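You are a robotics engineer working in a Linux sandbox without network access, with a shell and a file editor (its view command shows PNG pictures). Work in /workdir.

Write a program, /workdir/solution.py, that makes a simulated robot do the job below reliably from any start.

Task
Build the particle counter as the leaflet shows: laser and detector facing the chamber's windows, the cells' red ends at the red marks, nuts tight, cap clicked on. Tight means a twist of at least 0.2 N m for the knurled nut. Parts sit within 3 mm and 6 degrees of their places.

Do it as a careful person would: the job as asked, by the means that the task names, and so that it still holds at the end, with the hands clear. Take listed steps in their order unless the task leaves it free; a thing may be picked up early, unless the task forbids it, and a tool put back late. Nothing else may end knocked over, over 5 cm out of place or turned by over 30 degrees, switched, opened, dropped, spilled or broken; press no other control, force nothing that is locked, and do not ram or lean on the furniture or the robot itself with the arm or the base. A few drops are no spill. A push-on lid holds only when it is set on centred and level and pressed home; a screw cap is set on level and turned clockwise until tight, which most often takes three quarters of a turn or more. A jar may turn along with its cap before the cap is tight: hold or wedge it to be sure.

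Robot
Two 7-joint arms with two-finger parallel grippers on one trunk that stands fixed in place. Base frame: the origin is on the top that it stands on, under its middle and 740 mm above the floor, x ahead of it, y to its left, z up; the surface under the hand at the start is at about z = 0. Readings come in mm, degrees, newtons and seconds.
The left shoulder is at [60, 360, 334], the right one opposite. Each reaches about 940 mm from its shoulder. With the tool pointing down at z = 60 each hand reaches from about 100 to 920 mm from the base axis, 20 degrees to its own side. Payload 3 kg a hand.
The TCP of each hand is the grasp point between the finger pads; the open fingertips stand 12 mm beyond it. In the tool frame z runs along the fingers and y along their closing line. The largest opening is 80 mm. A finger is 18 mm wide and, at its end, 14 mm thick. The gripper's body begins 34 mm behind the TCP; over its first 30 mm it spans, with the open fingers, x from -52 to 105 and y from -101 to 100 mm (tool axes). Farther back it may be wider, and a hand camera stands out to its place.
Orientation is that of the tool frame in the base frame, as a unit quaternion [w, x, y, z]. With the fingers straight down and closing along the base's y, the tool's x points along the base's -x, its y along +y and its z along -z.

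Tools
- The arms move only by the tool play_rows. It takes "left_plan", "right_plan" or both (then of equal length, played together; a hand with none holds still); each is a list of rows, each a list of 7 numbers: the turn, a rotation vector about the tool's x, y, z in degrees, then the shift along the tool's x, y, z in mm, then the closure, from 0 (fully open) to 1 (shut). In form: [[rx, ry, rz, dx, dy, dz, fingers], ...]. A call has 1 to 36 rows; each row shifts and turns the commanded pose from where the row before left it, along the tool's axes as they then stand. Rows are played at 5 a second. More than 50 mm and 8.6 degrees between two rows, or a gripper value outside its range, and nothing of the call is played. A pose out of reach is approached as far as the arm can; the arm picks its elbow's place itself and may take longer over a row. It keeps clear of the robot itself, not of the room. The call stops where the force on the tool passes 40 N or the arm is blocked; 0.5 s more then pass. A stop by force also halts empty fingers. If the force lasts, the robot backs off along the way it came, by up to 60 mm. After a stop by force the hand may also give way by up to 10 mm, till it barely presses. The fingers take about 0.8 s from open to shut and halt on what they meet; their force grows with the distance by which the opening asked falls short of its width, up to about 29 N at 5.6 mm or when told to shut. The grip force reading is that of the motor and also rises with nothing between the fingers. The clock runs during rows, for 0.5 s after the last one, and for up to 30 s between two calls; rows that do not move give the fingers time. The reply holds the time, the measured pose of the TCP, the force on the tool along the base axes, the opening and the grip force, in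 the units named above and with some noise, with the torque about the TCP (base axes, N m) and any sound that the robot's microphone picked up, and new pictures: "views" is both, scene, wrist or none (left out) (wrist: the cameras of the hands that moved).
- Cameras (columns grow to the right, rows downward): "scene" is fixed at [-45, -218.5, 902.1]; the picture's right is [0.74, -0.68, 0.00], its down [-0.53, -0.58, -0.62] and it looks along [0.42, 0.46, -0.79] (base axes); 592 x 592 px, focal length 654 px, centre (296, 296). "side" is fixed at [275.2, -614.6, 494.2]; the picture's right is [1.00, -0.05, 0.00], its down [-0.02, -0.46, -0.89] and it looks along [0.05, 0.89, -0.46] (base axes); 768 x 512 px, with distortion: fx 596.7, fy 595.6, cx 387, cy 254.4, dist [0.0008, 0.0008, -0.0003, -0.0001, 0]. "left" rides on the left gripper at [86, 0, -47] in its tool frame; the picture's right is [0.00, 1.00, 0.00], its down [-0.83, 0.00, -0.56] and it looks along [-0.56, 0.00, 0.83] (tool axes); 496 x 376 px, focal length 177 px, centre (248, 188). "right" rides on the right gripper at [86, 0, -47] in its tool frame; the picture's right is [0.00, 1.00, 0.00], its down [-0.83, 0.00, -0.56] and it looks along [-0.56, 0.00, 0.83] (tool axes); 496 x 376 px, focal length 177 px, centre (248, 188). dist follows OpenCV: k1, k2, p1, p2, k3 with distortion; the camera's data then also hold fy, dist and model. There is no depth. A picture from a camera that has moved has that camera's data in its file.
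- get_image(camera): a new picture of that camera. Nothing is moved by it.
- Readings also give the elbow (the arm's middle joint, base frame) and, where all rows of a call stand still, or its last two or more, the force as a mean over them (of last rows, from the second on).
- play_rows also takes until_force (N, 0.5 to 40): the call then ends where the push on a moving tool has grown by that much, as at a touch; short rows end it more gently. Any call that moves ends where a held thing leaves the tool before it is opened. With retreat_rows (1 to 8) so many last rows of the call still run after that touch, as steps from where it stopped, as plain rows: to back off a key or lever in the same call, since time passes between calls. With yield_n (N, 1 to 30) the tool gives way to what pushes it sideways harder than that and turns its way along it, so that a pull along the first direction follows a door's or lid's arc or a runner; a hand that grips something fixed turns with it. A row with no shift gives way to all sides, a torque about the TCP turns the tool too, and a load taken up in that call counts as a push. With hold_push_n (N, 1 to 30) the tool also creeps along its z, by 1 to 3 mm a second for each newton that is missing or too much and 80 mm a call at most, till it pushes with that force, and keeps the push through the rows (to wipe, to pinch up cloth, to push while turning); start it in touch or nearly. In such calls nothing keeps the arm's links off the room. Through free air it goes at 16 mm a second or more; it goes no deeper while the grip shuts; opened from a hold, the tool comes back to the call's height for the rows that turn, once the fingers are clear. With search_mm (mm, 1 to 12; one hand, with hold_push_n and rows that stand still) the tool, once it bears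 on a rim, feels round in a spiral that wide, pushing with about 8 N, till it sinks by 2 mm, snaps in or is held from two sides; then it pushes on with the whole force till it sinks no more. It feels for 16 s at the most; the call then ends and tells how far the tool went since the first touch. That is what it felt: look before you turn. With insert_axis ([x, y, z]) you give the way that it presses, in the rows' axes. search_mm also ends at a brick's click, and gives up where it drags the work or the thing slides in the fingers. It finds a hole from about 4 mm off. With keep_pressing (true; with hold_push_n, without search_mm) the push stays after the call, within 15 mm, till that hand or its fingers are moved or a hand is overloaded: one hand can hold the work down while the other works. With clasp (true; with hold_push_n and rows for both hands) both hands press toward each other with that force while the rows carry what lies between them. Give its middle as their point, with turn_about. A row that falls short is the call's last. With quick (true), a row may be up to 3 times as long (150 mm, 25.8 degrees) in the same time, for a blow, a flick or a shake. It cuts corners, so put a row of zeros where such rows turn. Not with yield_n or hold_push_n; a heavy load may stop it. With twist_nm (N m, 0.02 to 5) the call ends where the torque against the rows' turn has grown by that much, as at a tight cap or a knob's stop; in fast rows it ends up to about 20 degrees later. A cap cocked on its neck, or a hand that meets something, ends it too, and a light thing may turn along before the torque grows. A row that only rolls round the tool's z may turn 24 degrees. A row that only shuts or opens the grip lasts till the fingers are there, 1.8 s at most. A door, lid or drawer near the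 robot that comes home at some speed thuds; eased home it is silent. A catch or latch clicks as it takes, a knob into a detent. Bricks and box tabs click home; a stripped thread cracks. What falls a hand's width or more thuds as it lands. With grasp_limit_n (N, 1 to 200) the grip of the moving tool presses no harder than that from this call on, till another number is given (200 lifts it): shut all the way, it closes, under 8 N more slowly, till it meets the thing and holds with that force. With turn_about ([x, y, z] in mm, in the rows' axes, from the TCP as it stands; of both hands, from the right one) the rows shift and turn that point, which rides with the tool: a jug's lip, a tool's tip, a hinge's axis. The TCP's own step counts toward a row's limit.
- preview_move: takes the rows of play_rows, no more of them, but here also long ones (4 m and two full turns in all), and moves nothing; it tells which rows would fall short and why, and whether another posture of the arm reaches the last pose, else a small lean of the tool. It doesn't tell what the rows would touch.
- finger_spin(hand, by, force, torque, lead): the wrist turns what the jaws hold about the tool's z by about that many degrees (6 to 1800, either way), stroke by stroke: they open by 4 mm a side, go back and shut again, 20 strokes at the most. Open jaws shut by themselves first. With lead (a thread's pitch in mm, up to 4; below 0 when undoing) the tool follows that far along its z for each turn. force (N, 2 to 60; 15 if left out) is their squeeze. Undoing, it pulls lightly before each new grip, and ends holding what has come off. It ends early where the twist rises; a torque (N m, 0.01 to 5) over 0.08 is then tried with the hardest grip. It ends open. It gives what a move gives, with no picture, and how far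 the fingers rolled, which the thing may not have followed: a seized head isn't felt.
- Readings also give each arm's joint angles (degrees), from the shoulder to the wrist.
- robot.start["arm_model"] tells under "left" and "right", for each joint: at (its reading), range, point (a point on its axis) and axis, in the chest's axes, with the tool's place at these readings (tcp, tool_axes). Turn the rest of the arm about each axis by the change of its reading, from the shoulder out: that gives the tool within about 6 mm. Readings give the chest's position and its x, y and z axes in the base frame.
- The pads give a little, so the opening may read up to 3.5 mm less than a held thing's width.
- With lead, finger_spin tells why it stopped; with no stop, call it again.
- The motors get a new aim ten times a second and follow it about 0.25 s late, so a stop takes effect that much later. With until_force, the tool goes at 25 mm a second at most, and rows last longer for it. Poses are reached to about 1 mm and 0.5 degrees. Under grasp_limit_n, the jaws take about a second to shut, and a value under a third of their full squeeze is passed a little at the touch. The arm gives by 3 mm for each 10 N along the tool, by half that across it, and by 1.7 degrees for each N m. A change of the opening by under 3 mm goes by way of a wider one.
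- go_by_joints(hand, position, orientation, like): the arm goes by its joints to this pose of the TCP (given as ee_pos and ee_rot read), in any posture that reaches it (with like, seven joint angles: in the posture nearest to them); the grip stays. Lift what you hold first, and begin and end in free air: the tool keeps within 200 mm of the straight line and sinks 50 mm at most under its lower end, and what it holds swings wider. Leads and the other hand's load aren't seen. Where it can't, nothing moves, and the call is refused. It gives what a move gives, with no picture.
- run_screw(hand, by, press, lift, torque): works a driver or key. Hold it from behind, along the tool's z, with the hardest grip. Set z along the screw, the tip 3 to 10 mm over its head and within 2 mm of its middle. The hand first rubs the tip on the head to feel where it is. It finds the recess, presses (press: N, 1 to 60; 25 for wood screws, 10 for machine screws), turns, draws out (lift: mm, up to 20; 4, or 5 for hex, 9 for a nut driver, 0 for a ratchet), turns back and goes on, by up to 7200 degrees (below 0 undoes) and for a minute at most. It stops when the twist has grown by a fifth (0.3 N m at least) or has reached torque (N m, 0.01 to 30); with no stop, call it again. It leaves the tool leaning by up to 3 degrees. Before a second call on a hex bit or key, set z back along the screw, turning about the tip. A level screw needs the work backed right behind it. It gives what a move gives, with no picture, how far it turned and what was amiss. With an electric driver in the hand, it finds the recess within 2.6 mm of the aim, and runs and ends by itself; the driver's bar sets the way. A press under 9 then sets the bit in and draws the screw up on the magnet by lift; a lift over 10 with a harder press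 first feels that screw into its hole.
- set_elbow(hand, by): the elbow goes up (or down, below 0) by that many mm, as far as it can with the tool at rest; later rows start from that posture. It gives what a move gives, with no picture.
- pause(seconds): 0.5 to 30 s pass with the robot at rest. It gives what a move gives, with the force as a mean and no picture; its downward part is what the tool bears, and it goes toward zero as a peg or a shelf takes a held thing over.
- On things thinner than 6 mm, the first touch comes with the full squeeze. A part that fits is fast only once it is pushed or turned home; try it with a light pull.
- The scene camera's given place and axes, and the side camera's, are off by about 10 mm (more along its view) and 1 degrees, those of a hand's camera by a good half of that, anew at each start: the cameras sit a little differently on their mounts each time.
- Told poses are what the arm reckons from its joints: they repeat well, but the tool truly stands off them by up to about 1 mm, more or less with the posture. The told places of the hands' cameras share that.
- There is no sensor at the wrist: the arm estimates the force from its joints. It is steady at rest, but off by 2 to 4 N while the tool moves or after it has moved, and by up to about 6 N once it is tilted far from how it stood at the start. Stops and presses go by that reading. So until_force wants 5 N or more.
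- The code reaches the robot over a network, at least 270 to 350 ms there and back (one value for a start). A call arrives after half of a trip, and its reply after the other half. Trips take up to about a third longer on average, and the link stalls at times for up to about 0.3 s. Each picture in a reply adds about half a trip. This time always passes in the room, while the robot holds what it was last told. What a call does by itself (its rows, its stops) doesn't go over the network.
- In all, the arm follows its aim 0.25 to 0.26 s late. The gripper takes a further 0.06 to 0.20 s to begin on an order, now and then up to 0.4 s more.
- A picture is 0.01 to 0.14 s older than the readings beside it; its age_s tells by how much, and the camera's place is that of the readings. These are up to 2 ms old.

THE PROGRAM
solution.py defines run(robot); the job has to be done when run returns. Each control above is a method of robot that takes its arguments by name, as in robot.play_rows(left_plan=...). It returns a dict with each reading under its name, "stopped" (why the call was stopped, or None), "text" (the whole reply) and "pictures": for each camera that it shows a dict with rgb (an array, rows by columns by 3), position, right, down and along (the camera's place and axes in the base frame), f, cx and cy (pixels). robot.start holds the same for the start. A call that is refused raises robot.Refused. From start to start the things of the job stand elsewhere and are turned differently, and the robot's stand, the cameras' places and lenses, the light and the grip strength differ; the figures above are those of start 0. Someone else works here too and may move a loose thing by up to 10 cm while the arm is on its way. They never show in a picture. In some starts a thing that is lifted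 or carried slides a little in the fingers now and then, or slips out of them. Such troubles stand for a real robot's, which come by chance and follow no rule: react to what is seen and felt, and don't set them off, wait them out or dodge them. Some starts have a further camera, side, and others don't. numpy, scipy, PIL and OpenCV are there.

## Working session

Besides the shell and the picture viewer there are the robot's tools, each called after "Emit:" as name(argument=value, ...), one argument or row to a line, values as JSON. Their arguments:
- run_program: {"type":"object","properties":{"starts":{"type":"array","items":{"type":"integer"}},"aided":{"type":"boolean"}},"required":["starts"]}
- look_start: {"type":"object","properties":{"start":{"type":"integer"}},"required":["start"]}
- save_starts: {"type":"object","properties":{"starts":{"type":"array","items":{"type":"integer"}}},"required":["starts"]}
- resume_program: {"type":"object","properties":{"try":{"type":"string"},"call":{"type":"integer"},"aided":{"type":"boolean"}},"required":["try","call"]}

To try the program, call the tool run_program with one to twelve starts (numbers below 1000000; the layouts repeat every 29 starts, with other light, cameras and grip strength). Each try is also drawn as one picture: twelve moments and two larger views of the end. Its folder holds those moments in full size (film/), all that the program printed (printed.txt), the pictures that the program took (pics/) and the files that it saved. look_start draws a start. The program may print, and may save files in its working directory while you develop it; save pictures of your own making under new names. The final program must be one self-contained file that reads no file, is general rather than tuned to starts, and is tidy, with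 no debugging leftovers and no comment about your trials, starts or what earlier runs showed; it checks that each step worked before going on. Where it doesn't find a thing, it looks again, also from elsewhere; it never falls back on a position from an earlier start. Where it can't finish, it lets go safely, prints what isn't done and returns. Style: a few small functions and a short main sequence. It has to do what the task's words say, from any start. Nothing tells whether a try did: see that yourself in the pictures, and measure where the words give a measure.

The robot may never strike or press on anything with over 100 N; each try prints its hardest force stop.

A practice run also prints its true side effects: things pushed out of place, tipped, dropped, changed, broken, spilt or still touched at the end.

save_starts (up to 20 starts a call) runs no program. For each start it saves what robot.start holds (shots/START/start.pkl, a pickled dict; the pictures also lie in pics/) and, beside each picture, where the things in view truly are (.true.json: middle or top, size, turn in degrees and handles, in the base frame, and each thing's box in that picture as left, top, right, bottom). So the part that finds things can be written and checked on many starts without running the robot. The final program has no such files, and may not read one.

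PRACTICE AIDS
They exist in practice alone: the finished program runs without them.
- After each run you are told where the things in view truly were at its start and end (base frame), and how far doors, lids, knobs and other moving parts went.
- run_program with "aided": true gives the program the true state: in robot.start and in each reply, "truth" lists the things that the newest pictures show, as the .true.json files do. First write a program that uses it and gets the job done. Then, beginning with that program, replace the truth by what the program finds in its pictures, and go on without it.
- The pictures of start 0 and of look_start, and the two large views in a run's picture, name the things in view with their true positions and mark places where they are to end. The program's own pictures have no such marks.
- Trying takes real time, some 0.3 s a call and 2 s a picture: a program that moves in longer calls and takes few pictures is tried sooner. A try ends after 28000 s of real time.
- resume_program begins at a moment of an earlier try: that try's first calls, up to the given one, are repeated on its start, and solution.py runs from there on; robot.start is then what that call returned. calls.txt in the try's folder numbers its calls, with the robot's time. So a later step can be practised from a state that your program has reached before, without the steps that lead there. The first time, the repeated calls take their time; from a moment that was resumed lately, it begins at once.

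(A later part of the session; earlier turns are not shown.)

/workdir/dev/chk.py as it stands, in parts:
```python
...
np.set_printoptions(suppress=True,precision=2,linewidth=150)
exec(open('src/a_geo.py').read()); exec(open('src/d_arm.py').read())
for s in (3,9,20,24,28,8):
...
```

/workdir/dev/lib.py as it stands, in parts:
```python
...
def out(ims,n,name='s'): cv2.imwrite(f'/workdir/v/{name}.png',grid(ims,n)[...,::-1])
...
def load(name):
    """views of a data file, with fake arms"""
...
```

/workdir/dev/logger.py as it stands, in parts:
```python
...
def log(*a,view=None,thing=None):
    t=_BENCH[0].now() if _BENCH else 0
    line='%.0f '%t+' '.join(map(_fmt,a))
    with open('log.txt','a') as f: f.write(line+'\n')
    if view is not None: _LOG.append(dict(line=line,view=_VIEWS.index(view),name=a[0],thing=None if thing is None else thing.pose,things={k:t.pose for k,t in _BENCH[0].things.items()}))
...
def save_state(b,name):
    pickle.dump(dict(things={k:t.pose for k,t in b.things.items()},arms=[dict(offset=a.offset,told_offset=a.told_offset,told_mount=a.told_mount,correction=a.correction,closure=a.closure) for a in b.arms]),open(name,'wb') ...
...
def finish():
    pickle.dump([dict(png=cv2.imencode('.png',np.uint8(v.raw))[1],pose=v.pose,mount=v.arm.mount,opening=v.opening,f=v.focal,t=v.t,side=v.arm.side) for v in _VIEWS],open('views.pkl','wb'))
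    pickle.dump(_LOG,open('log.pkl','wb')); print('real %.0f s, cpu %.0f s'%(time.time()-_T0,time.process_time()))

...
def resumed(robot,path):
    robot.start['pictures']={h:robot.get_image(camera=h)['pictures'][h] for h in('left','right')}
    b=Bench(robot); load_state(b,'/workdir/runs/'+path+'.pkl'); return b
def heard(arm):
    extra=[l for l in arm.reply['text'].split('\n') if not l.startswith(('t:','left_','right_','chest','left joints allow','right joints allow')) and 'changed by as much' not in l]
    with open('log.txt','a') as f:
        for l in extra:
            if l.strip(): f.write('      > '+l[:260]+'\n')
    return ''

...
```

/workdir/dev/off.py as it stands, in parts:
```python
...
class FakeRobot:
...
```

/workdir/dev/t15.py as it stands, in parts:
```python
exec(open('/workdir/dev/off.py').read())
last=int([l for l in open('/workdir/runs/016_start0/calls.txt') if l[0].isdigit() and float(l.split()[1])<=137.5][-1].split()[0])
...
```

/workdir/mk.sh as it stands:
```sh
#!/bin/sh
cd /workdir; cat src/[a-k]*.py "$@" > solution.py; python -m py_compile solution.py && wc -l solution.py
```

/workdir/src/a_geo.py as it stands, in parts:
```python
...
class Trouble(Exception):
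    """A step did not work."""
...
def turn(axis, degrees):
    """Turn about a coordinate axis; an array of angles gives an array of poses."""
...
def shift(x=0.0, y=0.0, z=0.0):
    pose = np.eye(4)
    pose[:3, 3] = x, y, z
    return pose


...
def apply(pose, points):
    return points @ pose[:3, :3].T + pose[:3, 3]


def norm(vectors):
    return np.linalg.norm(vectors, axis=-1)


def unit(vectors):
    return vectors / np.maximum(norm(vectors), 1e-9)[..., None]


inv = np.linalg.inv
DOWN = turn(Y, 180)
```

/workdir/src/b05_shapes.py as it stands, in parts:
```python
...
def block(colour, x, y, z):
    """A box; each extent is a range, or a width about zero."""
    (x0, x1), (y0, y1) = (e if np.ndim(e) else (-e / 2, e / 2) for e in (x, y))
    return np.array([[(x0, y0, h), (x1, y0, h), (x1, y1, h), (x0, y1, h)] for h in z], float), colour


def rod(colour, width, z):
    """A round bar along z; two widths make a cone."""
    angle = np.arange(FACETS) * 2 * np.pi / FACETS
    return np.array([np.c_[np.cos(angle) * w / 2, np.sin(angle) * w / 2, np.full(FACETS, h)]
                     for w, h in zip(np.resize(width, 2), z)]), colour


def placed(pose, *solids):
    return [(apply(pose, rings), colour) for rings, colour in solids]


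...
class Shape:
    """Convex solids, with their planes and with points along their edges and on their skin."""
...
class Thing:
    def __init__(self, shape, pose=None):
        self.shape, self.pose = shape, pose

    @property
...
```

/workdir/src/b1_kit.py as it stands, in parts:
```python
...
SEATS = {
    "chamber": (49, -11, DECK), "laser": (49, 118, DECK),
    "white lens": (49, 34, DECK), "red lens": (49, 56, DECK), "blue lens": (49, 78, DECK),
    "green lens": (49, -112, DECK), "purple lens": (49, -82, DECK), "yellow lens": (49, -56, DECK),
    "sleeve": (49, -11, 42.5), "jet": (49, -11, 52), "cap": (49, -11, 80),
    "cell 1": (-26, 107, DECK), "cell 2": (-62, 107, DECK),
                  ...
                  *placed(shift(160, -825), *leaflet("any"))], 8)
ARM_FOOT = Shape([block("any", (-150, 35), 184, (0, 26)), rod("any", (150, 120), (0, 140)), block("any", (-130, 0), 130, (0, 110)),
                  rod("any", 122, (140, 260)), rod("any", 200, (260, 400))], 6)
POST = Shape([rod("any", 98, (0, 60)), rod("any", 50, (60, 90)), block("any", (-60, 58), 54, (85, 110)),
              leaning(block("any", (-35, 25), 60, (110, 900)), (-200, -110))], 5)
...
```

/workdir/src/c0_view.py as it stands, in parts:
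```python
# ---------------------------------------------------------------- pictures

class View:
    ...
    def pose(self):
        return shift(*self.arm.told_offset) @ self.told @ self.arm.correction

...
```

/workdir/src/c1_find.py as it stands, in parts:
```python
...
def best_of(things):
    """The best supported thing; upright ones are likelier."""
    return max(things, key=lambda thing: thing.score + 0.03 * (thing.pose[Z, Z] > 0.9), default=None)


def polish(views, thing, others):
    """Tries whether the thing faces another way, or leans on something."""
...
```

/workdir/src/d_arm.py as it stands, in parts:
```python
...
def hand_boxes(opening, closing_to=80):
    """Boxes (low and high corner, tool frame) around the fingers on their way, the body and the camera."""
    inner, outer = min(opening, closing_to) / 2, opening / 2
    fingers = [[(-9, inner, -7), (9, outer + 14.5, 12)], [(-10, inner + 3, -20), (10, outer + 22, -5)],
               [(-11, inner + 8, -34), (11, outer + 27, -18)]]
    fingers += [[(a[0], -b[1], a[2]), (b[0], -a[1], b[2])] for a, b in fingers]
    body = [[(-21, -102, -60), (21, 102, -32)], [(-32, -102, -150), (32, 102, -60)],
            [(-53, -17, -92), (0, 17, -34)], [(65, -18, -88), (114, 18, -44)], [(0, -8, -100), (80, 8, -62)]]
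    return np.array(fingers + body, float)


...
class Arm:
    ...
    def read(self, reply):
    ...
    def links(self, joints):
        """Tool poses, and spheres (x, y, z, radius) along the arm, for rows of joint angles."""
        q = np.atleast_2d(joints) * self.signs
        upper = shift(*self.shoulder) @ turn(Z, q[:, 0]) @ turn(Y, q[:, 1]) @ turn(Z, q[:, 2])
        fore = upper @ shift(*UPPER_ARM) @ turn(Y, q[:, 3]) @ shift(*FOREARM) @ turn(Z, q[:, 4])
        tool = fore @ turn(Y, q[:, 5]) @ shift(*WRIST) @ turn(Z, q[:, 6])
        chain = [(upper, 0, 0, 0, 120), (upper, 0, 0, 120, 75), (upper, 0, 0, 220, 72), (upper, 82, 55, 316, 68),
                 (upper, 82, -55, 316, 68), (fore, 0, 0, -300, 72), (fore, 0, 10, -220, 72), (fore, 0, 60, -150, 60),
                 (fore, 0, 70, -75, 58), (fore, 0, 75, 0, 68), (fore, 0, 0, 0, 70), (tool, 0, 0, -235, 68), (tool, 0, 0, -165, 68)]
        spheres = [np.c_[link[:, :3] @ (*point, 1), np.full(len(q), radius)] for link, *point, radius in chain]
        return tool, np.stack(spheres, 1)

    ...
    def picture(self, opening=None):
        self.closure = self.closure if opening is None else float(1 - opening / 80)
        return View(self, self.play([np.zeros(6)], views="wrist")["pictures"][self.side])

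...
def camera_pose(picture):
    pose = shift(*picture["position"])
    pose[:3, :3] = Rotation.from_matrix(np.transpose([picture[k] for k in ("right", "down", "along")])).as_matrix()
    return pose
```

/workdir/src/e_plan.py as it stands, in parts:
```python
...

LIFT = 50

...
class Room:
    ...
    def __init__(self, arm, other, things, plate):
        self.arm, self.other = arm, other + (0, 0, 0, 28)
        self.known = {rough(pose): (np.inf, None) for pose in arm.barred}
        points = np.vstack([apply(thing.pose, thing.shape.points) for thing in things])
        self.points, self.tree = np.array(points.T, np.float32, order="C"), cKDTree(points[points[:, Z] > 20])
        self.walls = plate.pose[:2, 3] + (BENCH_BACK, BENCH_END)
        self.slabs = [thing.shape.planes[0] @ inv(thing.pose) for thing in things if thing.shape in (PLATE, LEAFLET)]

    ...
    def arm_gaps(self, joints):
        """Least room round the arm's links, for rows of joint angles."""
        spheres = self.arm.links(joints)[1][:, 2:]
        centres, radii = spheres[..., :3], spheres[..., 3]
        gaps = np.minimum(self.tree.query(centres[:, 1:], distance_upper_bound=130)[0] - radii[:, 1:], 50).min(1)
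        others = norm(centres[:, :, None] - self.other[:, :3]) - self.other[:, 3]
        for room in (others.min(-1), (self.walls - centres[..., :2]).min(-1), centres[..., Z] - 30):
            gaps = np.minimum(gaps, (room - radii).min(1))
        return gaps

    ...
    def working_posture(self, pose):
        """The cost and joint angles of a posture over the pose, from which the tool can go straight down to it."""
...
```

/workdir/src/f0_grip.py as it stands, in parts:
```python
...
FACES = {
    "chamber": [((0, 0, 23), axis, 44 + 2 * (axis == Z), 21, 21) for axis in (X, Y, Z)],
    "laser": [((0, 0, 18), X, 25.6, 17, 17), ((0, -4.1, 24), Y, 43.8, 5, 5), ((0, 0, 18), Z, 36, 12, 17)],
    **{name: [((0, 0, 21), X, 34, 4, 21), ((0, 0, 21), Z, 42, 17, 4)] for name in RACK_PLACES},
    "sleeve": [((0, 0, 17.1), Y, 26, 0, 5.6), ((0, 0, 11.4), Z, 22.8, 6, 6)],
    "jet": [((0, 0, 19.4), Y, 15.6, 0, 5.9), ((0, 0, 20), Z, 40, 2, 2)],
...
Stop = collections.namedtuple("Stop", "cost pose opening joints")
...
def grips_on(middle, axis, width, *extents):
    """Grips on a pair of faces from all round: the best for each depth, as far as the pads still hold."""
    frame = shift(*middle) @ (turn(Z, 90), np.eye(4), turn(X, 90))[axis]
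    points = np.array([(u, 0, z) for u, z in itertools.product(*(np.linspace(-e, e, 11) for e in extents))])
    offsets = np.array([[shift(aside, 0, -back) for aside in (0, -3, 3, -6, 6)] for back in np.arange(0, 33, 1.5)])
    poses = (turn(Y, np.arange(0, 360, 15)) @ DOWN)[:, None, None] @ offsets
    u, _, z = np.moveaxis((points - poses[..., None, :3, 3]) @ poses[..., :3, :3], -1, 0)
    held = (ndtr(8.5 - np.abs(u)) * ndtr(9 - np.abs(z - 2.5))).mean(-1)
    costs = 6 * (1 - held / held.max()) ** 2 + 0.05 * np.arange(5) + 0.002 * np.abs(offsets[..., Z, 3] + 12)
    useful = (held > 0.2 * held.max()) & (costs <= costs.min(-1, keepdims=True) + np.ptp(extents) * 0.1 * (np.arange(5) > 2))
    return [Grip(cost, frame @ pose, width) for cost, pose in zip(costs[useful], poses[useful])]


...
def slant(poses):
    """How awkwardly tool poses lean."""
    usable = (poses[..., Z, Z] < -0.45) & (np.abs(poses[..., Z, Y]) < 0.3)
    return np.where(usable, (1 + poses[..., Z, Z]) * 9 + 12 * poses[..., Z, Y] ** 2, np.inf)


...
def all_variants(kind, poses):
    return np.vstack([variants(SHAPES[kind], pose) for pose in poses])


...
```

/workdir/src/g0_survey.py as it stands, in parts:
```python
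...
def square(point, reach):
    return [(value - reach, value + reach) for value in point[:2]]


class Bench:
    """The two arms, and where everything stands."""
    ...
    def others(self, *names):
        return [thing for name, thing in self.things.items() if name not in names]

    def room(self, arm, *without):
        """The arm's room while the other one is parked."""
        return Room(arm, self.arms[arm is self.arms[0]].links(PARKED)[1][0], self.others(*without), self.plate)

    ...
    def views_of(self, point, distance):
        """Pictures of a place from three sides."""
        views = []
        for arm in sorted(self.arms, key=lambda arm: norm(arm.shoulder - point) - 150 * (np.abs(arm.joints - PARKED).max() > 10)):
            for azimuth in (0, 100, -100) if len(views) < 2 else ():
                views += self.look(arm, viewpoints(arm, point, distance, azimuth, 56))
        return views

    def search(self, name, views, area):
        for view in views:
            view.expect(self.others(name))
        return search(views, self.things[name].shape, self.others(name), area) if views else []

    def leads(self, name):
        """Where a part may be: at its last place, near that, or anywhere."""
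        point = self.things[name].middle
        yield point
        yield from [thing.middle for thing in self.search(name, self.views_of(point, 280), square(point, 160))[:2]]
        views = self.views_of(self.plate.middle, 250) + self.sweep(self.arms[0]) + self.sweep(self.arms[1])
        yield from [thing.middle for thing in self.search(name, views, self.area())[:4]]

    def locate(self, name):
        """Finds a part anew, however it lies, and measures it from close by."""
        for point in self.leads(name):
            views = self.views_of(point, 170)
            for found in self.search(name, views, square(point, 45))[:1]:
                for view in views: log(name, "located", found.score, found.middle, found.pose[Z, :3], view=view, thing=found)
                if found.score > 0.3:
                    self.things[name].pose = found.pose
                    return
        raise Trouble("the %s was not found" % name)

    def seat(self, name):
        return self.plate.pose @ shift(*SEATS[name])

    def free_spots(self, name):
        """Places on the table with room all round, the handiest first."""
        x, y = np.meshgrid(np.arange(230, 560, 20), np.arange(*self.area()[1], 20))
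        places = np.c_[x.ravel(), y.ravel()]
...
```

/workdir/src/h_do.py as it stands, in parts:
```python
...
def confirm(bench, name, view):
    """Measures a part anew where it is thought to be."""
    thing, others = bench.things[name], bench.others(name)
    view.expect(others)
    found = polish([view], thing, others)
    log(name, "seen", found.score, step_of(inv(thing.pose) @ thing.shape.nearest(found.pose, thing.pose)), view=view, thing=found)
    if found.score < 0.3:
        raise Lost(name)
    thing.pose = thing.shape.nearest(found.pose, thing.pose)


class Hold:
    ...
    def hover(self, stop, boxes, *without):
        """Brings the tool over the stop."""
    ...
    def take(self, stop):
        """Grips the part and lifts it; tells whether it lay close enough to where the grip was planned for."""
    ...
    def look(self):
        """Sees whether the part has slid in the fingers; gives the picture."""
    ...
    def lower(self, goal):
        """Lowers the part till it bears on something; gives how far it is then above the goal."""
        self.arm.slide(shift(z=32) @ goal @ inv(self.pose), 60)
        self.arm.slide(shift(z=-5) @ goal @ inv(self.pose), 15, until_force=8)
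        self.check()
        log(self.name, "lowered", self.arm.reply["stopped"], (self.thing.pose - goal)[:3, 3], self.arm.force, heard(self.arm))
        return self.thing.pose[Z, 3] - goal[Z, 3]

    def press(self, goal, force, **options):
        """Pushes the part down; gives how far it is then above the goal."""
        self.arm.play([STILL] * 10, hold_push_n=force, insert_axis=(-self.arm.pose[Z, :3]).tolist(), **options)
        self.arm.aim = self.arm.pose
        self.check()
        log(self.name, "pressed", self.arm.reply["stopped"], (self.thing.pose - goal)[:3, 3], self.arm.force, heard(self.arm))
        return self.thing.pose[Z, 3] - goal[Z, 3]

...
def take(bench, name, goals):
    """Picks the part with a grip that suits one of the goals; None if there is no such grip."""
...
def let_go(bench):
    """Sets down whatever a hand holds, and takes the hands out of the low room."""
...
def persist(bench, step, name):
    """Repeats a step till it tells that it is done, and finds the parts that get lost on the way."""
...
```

```bash
cd /workdir; echo 5; dev/L 018_start5 0 2000 "surveyed\|white lens\|red lens\| down \| shut " | head -70
```

```text
5
126 found 26
170 jet located 0.34 [462.5 260.3 20.1] [0 0 1.0]
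170 chamber plan left 0.00 0.03 0.18
175 chamber seen 0.75 [-0.2 -0.3 0 0 0 0.2]
187 chamber in hand 0.68 0.69 0.69 [-0.1 0 0 -0.1 0 0]
193 chamber lowered F [0 -0.3 0.4] [1.3 -0.4 0.9] 
197 chamber seen 0.71 [0.1 0.4 0 0 0 -0.2]
197 laser plan left 0.02 7.61 3.68
197 laser no plan
197 laser plan left 0.02 7.23 6.03
197 laser no plan
197 yellow lens plan right 0.14 1.31 0.70
222 yellow lens seen 0.60 [0 0.1 0 0 0 -1.3]
232 yellow lens in hand 0.46 0.62 0.62 [-2.6 0.1 1.5 0 1.9 0]
232 yellow lens SLID
238 yellow lens lowered F [0.8 0.8 -0.4] [1.7 1.3 0.9] 
242 yellow lens seen 0.69 [0 -1.2 0 0 0 2.5]
242 laser no plan
242 blue lens plan right 1.19 2.38 4.98
259 blue lens seen 0.39 [-0.2 -0.1 0 0 0 -0.1]
271 blue lens in hand 0.34 0.51 0.51 [-2.6 0 1.3 0 -0.2 0]
271 blue lens SLID
276 blue lens lowered None [0.4 1.4 -2.8] [0.3 -1.5 5.3] 
280 blue lens seen 0.45 [-0.4 0.3 0 0 0 2.8]
280 laser no plan
280 blue lens plan right 0.02 3.64 3.64
294 blue lens seen 0.42 [0 0 0 0 0 0.6]
303 blue lens in hand 0.33 0.37 0.47 [-0.6 0 0.5 0 -8.3 0.1]
303 blue lens SLID
308 blue lens lowered None [0.6 -0.5 -1.0] [1.1 1.0 7.2] 
312 blue lens seen 0.30 [0.2 0.4 0 0 0 -0.6]
312 laser no plan
312 blue lens plan right 0.02 3.55 3.55
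326 blue lens seen 0.35 [-1.0 -2.1 0 0 0 1.8]
335 blue lens in hand 0.28 0.37 0.45 [0.8 0 0.8 0 -7.8 0.1]
335 blue lens SLID
341 blue lens lowered F [0.6 -0.7 -0.5] [4.6 0.8 1.0] 
345 blue lens seen 0.36 [-1.0 -1.3 0 0 0 0.6]
345 laser no plan
345 blue lens plan right 0.02 3.68 3.68
355 blue lens seen 0.40 [0 -0.5 0 0 0 -0.6]
365 blue lens in hand 0.33 0.36 0.45 [-0.1 0 0.2 0 -8.4 0]
365 blue lens SLID
370 blue lens lowered F [0.1 0.2 -0.5] [2.1 1.5 2.7] 
374 blue lens seen 0.35 [-0.5 1.1 0 0 0 -4.0]
374 laser no plan
374 blue lens plan right 0.02 3.45 3.62
384 blue lens seen 0.35 [0.6 -0.1 0 0 0 -0.3]
389 blue lens not in the hand -34.00
389 laser LOST blue lens
418 blue lens located 0.75 [288.3 438.7 4.1] [0 1.0 0]
418 laser no plan
418 blue lens no plan
418 blue lens plan left 3.69 3.49 4.22
439 blue lens seen 0.72 [-0.2 0 0.2 0 0.7 0]
450 blue lens in hand 0.52 0.71 0.71 [-1.7 0 1.1 0 -0.3 0]
455 blue lens lowered F [-0.3 -0.1 -0.1] [0 -1.5 1.1] 
459 blue lens seen 0.71 [-0.2 0 0.2 0 -0.2 0]
459 laser no plan
459 blue lens no plan
459 blue lens plan left 3.69 3.51 3.52
475 blue lens seen 0.73 [0.1 0 -0.1 0 -0.2 0]
484 blue lens in hand 0.51 0.72 0.72 [-1.6 0 1.5 0 -0.5 0]
489 blue lens lowered F [0.2 0.1 -0.2] [1.3 0 -0.2] 
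493 blue lens seen 0.73 [0.2 0 0 0 -0.3 0]
493 laser TROUBLE the laser does not get to its place
549 blue lens no plan
549 blue lens plan left 3.69 3.70 3.70
565 blue lens seen 0.70 [0 0 -0.1 0 0 0]
574 blue lens in hand 0.54 0.71 0.71 [-1.5 -0.1 1.2 0 0.2 0]
```

```bash
cd /workdir; rm -f v/s.png; cat > dev/t16.py <<'E'
exec(open('/workdir/dev/off.py').read())
M=[];ims=[]
for n in range(32):
    st=pickle.load(open(f'/workdir/shots/{n}/start.pkl','rb')); b=Bench(FakeRobot(st))
    for a in b.arms:
        M.append(np.r_[a.told_mount[:3,3],a.told_mount[:3,2]])
        for cam in ('scene','side'):
            if cam not in st['pictures']: continue
            p=st['pictures'][cam]; P=camera_pose(p); c=apply(a.pose,np.array([25,0,-50.])); d=unit(c-P[:3,3])
            s=(c-P[:3,3])@P[:3,:3]; q=s[:2]/s[2]*p['f']+(p['cx'],p['cy']); h,w=p['rgb'].shape[:2]; k=abs(d@a.pose[:3,1])
            if s[2]>0 and 70<q[0]<w-70 and 45<q[1]<h-60 and k>0.85:
                x,z=np.meshgrid(np.arange(-80,140,.5),np.arange(-130,30,.5)); Q=apply(a.pose,np.stack([x,0*x,z],-1)); s=(Q-P[:3,3])@P[:3,:3]
                im=cv2.remap(np.ascontiguousarray(p['rgb']),np.float32(s[...,:2]/s[...,2:]*p['f']+(p['cx']-.5,p['cy']-.5)),None,cv2.INTER_CUBIC)
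                for lo,hi in hand_boxes(80): cv2.rectangle(im,(int((lo[0]+80)*2),int((lo[2]+130)*2)),(int((hi[0]+80)*2),int((hi[2]+130)*2)),(0,255,0),1)
                m=a.told_mount[:3,3]; cv2.circle(im,(int((m[0]+80)*2),int((m[2]+130)*2)),3,(255,0,0),-1); cv2.putText(im,f'{n} {k:.2f}',(3,14),0,.5,(255,255,0)); ims.append((k,im))
M=np.array(M); print(M.min(0).round(2),M.max(0).round(2),M.std(0).round(2)); print(np.unique(M[:,[0,2]].round(),axis=0).tolist())
ims.sort(key=lambda e:-e[0]); out([i for k,i in ims[:6]],3)
E
timeout 200 python dev/t16.py
```

```text
[ 80.1   -1.03 -47.34  -0.56  -0.     0.83] [ 88.1    1.2  -37.2   -0.56   0.     0.83] [1.02 0.62 1.3  0.   0.   0.  ]
[[80.0, -37.0], [85.0, -47.0], [85.0, -46.0], [86.0, -47.0], [86.0, -46.0], [86.0, -45.0], [87.0, -47.0], [87.0, -46.0], [88.0, -45.0]]
```

View /workdir/v/s.png

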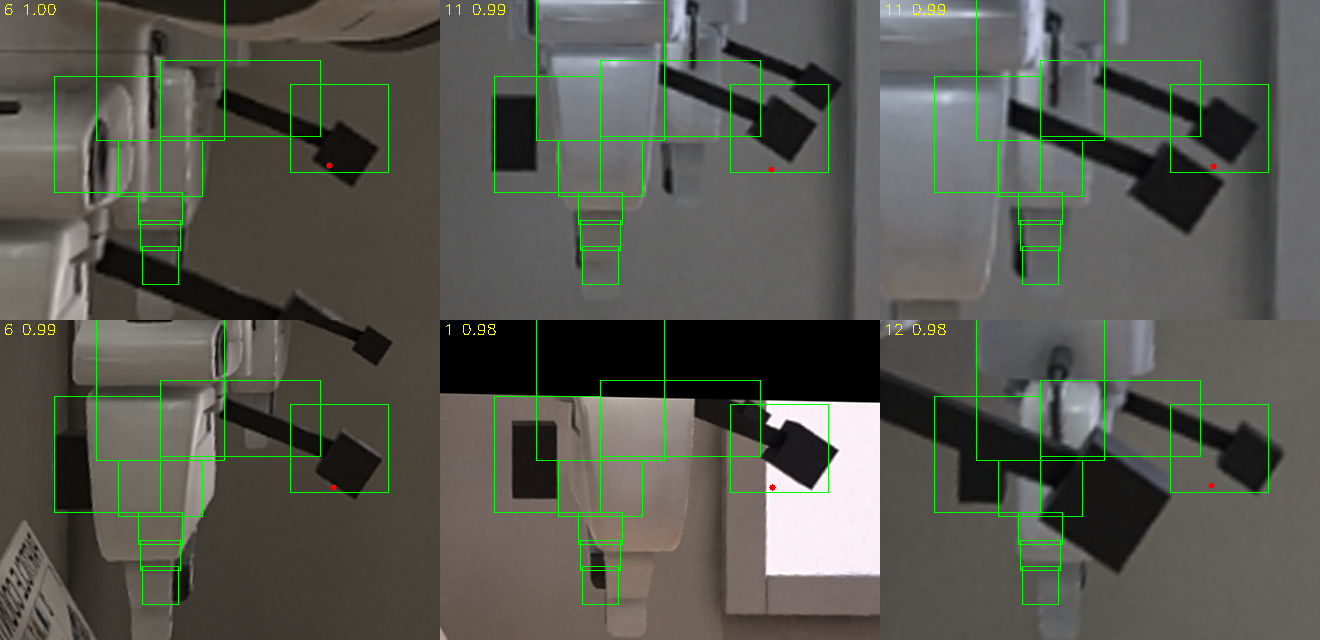

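```bash
cd /workdir; python - <<'E'
s=open('src/d_arm.py').read()
old=s[s.index("    body = [[(-21, -102, -60)"):s.index("    return np.array(fingers + body, float)")]
new='''    body = [[(-21, -102, -60), (21, 102, -32)], [(-32, -102, -150), (32, 102, -60)], [(-53, -17, -92), (0, 17, -37)],
            [(68, -16, -84), (101, 16, -42)], [(101, -16, -84), (113, 16, -52)], [(0, -8, -100), (80, 8, -62)]]
'''
s=s.replace(old,new)
s=s.replace('''        upper = shift(*self.shoulder) @ turn(Z, q[:, 0]) @ turn(Y, q[:, 1]) @ turn(Z, q[:, 2])
''','''        head = shift(*self.shoulder) @ turn(Z, q[:, 0])
        upper = head @ turn(Y, q[:, 1]) @ turn(Z, q[:, 2])
''')
old=s[s.index('        chain = [(upper, 0, 0, 0, 120)'):s.index('        spheres = [np.c_[link')]
new='''        chain = [(head, 0, 75, 0, 68), (head, 0, -75, 0, 68), (upper, 0, 0, 120, 75), (upper, 0, 0, 220, 72),
                 (upper, 82, 55, 316, 68), (upper, 82, -55, 316, 68), (fore, 0, 0, -300, 72), (fore, 0, 10, -220, 72),
                 (fore, 0, 60, -150, 60), (fore, 0, 70, -75, 58), (fore, 0, 75, 0, 68), (fore, 0, 0, 0, 70),
                 (tool, 0, 0, -235, 66), (tool, 0, 0, -165, 62)]
'''
s=s.replace(old,new); open('src/d_arm.py','w').write(s)

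s=open('src/b1_kit.py').read()
old=s[s.index('ARM_FOOT = Shape('):s.index('POST = Shape(')]
new='''ARM_FOOT = Shape([block("any", (-150, 35), 184, (0, 26)), rod("any", (150, 120), (0, 140)), block("any", (-130, 0), 130, (0, 110)),
                  rod("any", 120, (140, 390)), *placed(shift(y=-35), rod("any", 116, (200, 390)))], 6)
'''
s=s.replace(old,new); open('src/b1_kit.py','w').write(s)

s=open('src/e_plan.py').read()
s=s.replace("other + (0, 0, 0, 28)","other")
s=s.replace("spheres = self.arm.links(joints)[1][:, 2:]","spheres = self.arm.links(joints)[1][:, 4:]").replace("self.tree.query(centres[:, 1:], distance_upper_bound=130)[0] - radii[:, 1:]","self.tree.query(centres, distance_upper_bound=110)[0] - radii")
s=s.replace("LIFT = 50","LIFT = 55")
open('src/e_plan.py','w').write(s)

s=open('src/f0_grip.py').read()
s=s.replace('''[((0, 0, 21), X, 34, 4, 21), ((0, 0, 21), Z, 42, 17, 4)]''','''[((0, 0, 32), X, 34, 4, 10), ((0, 0, 21), Z, 42, 17, 4)]''')
s=s.replace("poses = (turn(Y, np.arange(0, 360, 15)) @ DOWN)","poses = (turn(Y, np.add.outer([0, 90, 180, 270], [0, 15, 25, 35, 45, 55, 65, 75]).ravel()) @ DOWN)")
s=s.replace("poses[..., Z, Z] < -0.45","poses[..., Z, Z] < -0.36")
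open('src/f0_grip.py','w').write(s)

s=open('src/g0_survey.py').read()
old=s[s.index("    def locate(self, name):"):s.index("    def seat(self, name):")]
new='''    def locate(self, name):
        """Finds a part anew, however it lies, and measures it from close by."""
        thing, found = self.things[name], []
        for point in self.leads(name):
            views = self.views_of(point, 170)
            tries = self.search(name, views, square(point, 45))[:1]
            if views and not found:
                tries.append(polish(views, thing, self.others(name)))
            found += tries
            for view in views: log(name, "located", [100 * t.score for t in tries], best_of(tries).middle, best_of(tries).pose[Z, :3], view=view, thing=best_of(tries))
            if found and best_of(found).score > 0.28:
                break
        if not found or best_of(found).score < 0.15:
            raise Trouble("the %s was not found" % name)
        self.things[name] = best_of(found)

'''
s=s.replace(old,new); open('src/g0_survey.py','w').write(s)
s=open('src/h_do.py').read()
s=s.replace("if found.score < 0.3:","if found.score < min(0.25, 0.5 * thing.score):")
open('src/h_do.py','w').write(s)
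s=open('src/b05_shapes.py').read()
s=s.replace('''    def __init__(self, shape, pose=None):
        self.shape, self.pose = shape, pose
''','''    """A shape at a pose; its score tells how well the pictures bore that out."""

    def __init__(self, shape, pose):
        self.shape, self.pose, self.score = shape, pose, 1.0
''')
open('src/b05_shapes.py','w').write(s)
E
grep -n "hand_boxes(opening)\[:7\]" src/*.py; cat > dev/main2.py <<'E'
def run(robot):
    b=resumed(robot,'018_start9/yellowlens')
    try:
        for n in('sleeve','jet'): b.things[n].pose=b.seat(n)
        for name in list(SEATS)[10:18]:
            b.things[name].score=0.3
            try:
                persist(b,install,name); robot.pause(seconds=0.5); log('DONE',name)
                save_state(b,name.replace(' ','')+'.pkl')
            except Trouble as e:
                log(name,'TROUBLE',e); print(name,e); let_go(b)
    except Exception: traceback.print_exc(-2)
    finally: finish()
E
./mk.sh dev/logger.py dev/main2.py; awk '$2>=728 && $2<745' runs/018_start9/calls.txt
```

```text
src/c0_view.py:120:    return Shape([block("any", *zip(low, high)) for low, high in hand_boxes(opening)[:7] + [(-1,) * 3, (1,) * 3]], 20)
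1600 solution.py
293 731.0 s play_rows
294 732.3 s play_rows
295 733.9 s play_rows
296 735.0 s play_rows
297 742.2 s go_by_joints
298 743.3 s play_rows
```

Emit:
resume_program(
  try="018_start9",
  call=296,
)

```text
start 9: the program ran to its end; ended at 1053 s after 161 calls; force stops 0; side effects: none; picture: runs/019_start9/film.png
truly, at the start (base frame, mm): focusing lens middle [338.0, 403.0, 31.0], turned -91.0 degrees; aperture plate middle [336.0, 349.0, 31.0], turned -91.0 degrees; shaping lens middle [335.0, 295.0, 31.0], turned -91.0 degrees; beam stop middle [338.0, 430.0, 31.0], turned -91.0 degrees; collecting lens middle [336.0, 322.0, 31.0], turned -91.0 degrees; detector plate middle [337.0, 376.0, 31.0], turned -91.0 degrees; laser module middle [121.0, 163.0, 18.0], turned 77.0 degrees; scattering chamber middle [228.0, 331.0, 23.0], turned -116.0 degrees; sheath sleeve middle [474.0, 95.0, 12.0], turned -27.0 degrees; sample jet middle [255.0, 269.0, 20.0], turned -166.0 degrees; exhaust capsule middle [199.0, -57.0, 28.0], turned -146.0 degrees; air pump middle [551.0, -196.0, 22.0], turned 37.0 degrees; battery cell middle [146.0, -242.0, 9.0], turned 109.0 degrees; battery cell middle [252.0, -129.0, 9.0], turned -131.0 degrees; spacer sleeve middle [150.0, 50.0, 7.0], turned -29.0 degrees; spacer sleeve middle [109.0, 55.0, 7.0], turned -40.0 degrees
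truly, at the end (base frame, mm): focusing lens middle [420.0, 128.0, 29.0], turned -90.0 degrees; aperture plate middle [420.0, 106.0, 29.0], turned -89.0 degrees; shaping lens middle [420.0, 84.0, 29.0], turned -90.0 degrees; beam stop middle [420.0, -6.0, 29.0], turned -89.0 degrees; collecting lens middle [420.0, -32.0, 29.0], turned -89.0 degrees; detector plate middle [420.0, -62.0, 29.0], turned -90.0 degrees; laser module middle [420.0, 164.0, 26.0], turned -91.0 degrees; scattering chamber middle [420.0, 39.0, 31.0], turned -90.0 degrees; sheath sleeve middle [420.0, 38.0, 54.0], turned -27.0 degrees; sample jet middle [420.0, 38.0, 71.0], turned 149.0 degrees; exhaust capsule middle [327.0, 48.0, 36.0], turned -130.0 degrees; air pump middle [327.0, 90.0, 30.0], turned -90.0 degrees; battery cell middle [146.0, -242.0, 9.0], turned 109.0 degrees; battery cell middle [345.0, 156.0, 17.0], turned -90.0 degrees; spacer sleeve middle [327.0, -2.0, 15.0], turned -68.0 degrees; spacer sleeve middle [327.0, -78.0, 15.0], turned -146.0 degrees
cell 2 the cell 2 cannot be gripped
real 525 s, cpu 31 s
```

```bash
cd /workdir; dev/L 019_start9 0 2000 " down \| shut \|capsule\|pump\|spacer" | head -70; tail -1 runs/019_start9/calls.txt; grep -c refused runs/019_start9/swings.txt
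```

```text
735 cap plan left 0.36 0.29 1.28
748 cap seen 0.68 [0.3 0.1 0 0 0 0.3]
758 cap in hand 0.29 0.34 0.34 [1.3 0 -0.8 0 -2.1 0]
763 cap lowered F [0.4 -0.4 2.6] [1.3 -0.6 2.2] 
      > the left tool went since the first touch: [-0.4, -0.3, -0.9]
      > heard: snap
766 cap pressed it sank and bears again, or is held from [0.3 -0.9 1.5] [0.7 -0.3 4.7] 
768 cap pressed None [2.2 -2.0 -1.1] [-2.0 2.7 24.1] 
773 cap seen 0.61 [2.0 -1.1 0 0 0 -0.3]
773 DONE cap
773 cell 1 plan left 1.77 0.82 3.22
782 cell 1 seen 0.67 [-0.6 0.1 0 0 0 0.2]
793 cell 1 in hand 0.52 0.67 0.67 [-1.1 0.3 0.2 0 0 0.1]
798 cell 1 lowered F [0 0.6 -0.1] [-0.5 0.1 0.4] 
802 cell 1 seen 0.58 [0.6 0 0 0 0 0.4]
802 DONE cell 1
802 cell 2 plan right 1.82 7.10 3.39
818 cell 2 plan right 1.77 7.10 4.38
829 cell 2 plan left 3.88 4.76 7.31
847 cell 2 plan left 3.93 4.62 7.31
857 cell 2 plan right 3.93 10.18 2.99
871 cell 2 plan right 3.88 10.35 3.32
879 cell 2 TROUBLE the cell 2 cannot be gripped
      > the right tool went since the first touch: [-0.7, 0, -0.6]
      > the right tool went since the first touch: [-2.5, 1.0, -25.5]
1021 board plan left 0.33 0.25 2.35
1029 board seen 0.64 [-0.1 0.4 0 0 0 -0.1]
1041 board in hand 0.44 0.57 0.57 [-1.6 0.1 0.5 0.1 0.6 -0.1]
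1047 board lowered F [0.2 -0.3 -0.1] [-1.1 -1.4 2.7] 
1051 board seen 0.55 [-0.5 -0.1 0 0 0 0]
1051 DONE board
423 1052.4 s pause
34
```

```bash
cd /workdir; grep refused runs/019_start9/swings.txt | awk '{printf "%s", $1; for(i=9;i<=15;i++) printf " %.0f",$i; print " "$NF}' | uniq -c | head -24; cat > dev/main2.py <<'E'
def run(robot):
    b=resumed(robot,'019_start9/board')
    try:
        FACES['nut']=[((0,0,13),Y,26.7,0,1)]
        name='nut 1'; hold=take(b,name,[b.seat(name)]); arm=hold.arm
        # closing axis along x, camera toward -y
        seat=b.seat(name); T=[p for p in all_variants('nut',[seat])@inv(hold.pose)]
        pose=min(T,key=lambda p:norm(p[:2,0]-(-0.5,-0.86))); room=b.room(arm,name); st,j=room.working_posture(pose); log('pose',pose[:3,3],pose[:3,0],st,j)
        stop=Stop(0,pose,36,j); hold.hover(stop,hand_boxes(30),name); hold.look(); goal=pose@hold.pose
        hold.lower(goal); hold.press(goal,6); save_state(b,'nutset.pkl'); log('set',arm.joints,arm.pose[:3,3]); robot.pause(seconds=0.5)
        for by in (45,180,360):
            r=arm.read(robot.finger_spin(hand=arm.side,by=by,force=15,torque=0.3,lead=1)); log('spin',by,arm.joints,arm.pose[:3,3],arm.pose[:2,0],arm.opening,arm.force,r[arm.side+'_torque']); heard(arm); arm.aim=arm.pose
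            arm.closure=1-arm.opening/80; confirm_v=arm.picture(); log(name,'after',view=confirm_v,thing=hold.thing)
        print(list(r))
    except Exception: traceback.print_exc(-2)
    finally: finish()
E
./mk.sh dev/logger.py dev/main2.py
```

```text
      5 right 58 12 24 164 146 -21 7 it_found_no_way_there;_nothing_moved
      1 right 58 12 24 164 146 -21 -173 it_found_no_way_there;_nothing_moved
      1 right 42 11 29 161 145 -25 -184 it_found_no_way_there;_nothing_moved
      1 right 58 12 24 164 146 -21 -173 it_found_no_way_there;_nothing_moved
      1 right 42 11 29 161 145 -25 -184 it_found_no_way_there;_nothing_moved
      1 right 58 12 24 164 146 -21 -173 it_found_no_way_there;_nothing_moved
      1 right 42 11 29 161 145 -25 -184 it_found_no_way_there;_nothing_moved
      6 left 51 36 28 117 -2 30 -175 it_found_no_way_there;_nothing_moved
      5 left 64 33 16 116 12 31 -5 it_found_no_way_there;_nothing_moved
      1 left 64 33 16 116 12 31 -16 it_found_no_way_there;_nothing_moved
      5 right 72 15 -38 163 -147 -24 -107 it_found_no_way_there;_nothing_moved
      2 right 72 15 -38 163 -147 -24 73 it_found_no_way_there;_nothing_moved
      1 right 71 13 -38 161 -140 -20 29 it_found_no_way_there;_nothing_moved
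      1 right 72 15 -38 163 -147 -24 73 it_found_no_way_there;_nothing_moved
      2 right 71 13 -38 161 -140 -20 29 it_found_no_way_there;_nothing_moved
1603 solution.py
```

Emit:
resume_program(
  try="019_start9",
  call=423,
)

```text
start 9: the program ran to its end; ended at 1124 s after 20 calls; force stops 0; side effects: none; picture: runs/020_start9/film.png
truly, at the start (base frame, mm): focusing lens middle [338.0, 403.0, 31.0], turned -91.0 degrees; aperture plate middle [336.0, 349.0, 31.0], turned -91.0 degrees; shaping lens middle [335.0, 295.0, 31.0], turned -91.0 degrees; beam stop middle [338.0, 430.0, 31.0], turned -91.0 degrees; collecting lens middle [336.0, 322.0, 31.0], turned -91.0 degrees; detector plate middle [337.0, 376.0, 31.0], turned -91.0 degrees; laser module middle [121.0, 163.0, 18.0], turned 77.0 degrees; scattering chamber middle [228.0, 331.0, 23.0], turned -116.0 degrees; sheath sleeve middle [474.0, 95.0, 12.0], turned -27.0 degrees; sample jet middle [255.0, 269.0, 20.0], turned -166.0 degrees; exhaust capsule middle [199.0, -57.0, 28.0], turned -146.0 degrees; air pump middle [551.0, -196.0, 22.0], turned 37.0 degrees; battery cell middle [146.0, -242.0, 9.0], turned 109.0 degrees; battery cell middle [252.0, -129.0, 9.0], turned -131.0 degrees; spacer sleeve middle [150.0, 50.0, 7.0], turned -29.0 degrees; spacer sleeve middle [109.0, 55.0, 7.0], turned -40.0 degrees
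truly, at the end (base frame, mm): focusing lens middle [420.0, 128.0, 29.0], turned -90.0 degrees; aperture plate middle [420.0, 106.0, 29.0], turned -89.0 degrees; shaping lens middle [420.0, 84.0, 29.0], turned -90.0 degrees; beam stop middle [420.0, -7.0, 29.0], turned -90.0 degrees; collecting lens middle [420.0, -32.0, 29.0], turned -89.0 degrees; detector plate middle [420.0, -62.0, 29.0], turned -90.0 degrees; laser module middle [420.0, 164.0, 26.0], turned -91.0 degrees; scattering chamber middle [420.0, 43.0, 35.0], turned -90.0 degrees; sheath sleeve middle [420.0, 20.0, 43.0], turned -14.0 degrees; sample jet middle [421.0, 3.0, 51.0], turned 163.0 degrees; exhaust capsule middle [298.0, 51.0, 22.0], turned -89.0 degrees; air pump middle [327.0, 90.0, 30.0], turned -90.0 degrees; battery cell middle [146.0, -242.0, 9.0], turned 109.0 degrees; battery cell middle [345.0, 157.0, 17.0], turned -90.0 degrees; spacer sleeve middle [327.0, -2.0, 15.0], turned -53.0 degrees; spacer sleeve middle [327.0, -78.0, 15.0], turned -139.0 degrees
['stopped', 'text', 't', 'left_ee_pos', 'left_ee_rot', 'left_wrist_force', 'left_mean force', 'left_torque', 'left_grip_width', 'left_grip_force', 'left_joint angles', 'left_elbow', 'right_ee_pos', 'right_ee_rot', 'right_wrist_force', 'right_mean force', 'right_torque', 'right_grip_width', 'right_grip_force', 'right_joint angles', 'right_elbow', 'chest position', 'chest axes', 'fingers rolled', 'strokes', 'pictures']
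real 224 s, cpu 2 s
```

```bash
cd /workdir; cut -c1-220 runs/020_start9/log.txt | grep -v "commanded pose"; cat runs/020_start9/calls.txt | tail -12 | tr '\n' ';'
```

```text
1030 nut 1 plan left 0.01 0.32 0.27
1035 nut 1 seen 0.44 [-0.2 -0.5 0.0 0.0 -0.0 -0.3]
1039 nut 1 left down None [0.4 -0.7 0.7 0.1 -0.0 -0.3] slant -1.00
1040 nut 1 shut -1.50 [0.4 -0.6 0.6 0.1 -0.0 -0.3] [1.7 -0.9 0.7]
1042 nut 1 lifted None -1.50
1042 pose [326.2 -1.6 45.0] [-0.5 -0.9 -0.0] 2.87 [102.9 15.5 -45.0 146.1 26.2 25.2 95.0]
1053 nut 1 in hand 0.45 0.47 0.47 [0.3 0.0 -0.1 0.0 -0.5 0.0]
1058 nut 1 lowered F [0.2 0.1 6.4] [-0.9 -1.9 3.3] 
1060 nut 1 pressed None [0.2 0.1 6.4] [-1.5 -1.2 6.4] 
1060 set [95.1 24.3 -34.6 143.3 40.3 20.9 85.0] [326.4 -1.6 51.4]
1068 spin 45 [77.7 20.7 -19.7 144.7 23.2 17.2 52.1] [326.3 -1.7 50.0] [-1.0 -0.3] 39.60 [-0.6 -2.4 0.9] [0.1 -0.2 -0.1]
      > fingers rolled: 45.0
      > strokes: 1
1069 nut 1 after
1078 spin 180 [24.8 21.6 23.6 144.4 -28.8 17.7 -90.4] [326.6 -1.2 49.6] [1.0 0.3] 40.80 [-1.0 -2.5 0.2] [0.2 -0.1 -0.1]
      > fingers rolled: 180.0
      > strokes: 2
1079 nut 1 after
1122 spin 360 [16.2 22.8 31.1 143.9 -35.2 19.7 -87.1] [326.5 -1.6 52.8] [1.0 0.2] 79.80 [-0.3 -0.8 -0.1] [0.1 -0.1 -0.1]
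      > fingers rolled: 360.0
      > strokes: 4
1124 nut 1 after
432 1051.9 s go_by_joints;433 1053.0 s play_rows;434 1054.6 s play_rows;435 1057.6 s play_rows;436 1060.5 s play_rows;437 1061.9 s pause;438 1068.0 s finger_spin;439 1069.2 s play_rows;440 1078.3 s finger_spin;441 1079.4 s play_rows;442 1122.5 s finger_spin;443 1123.5 s play_rows;
```

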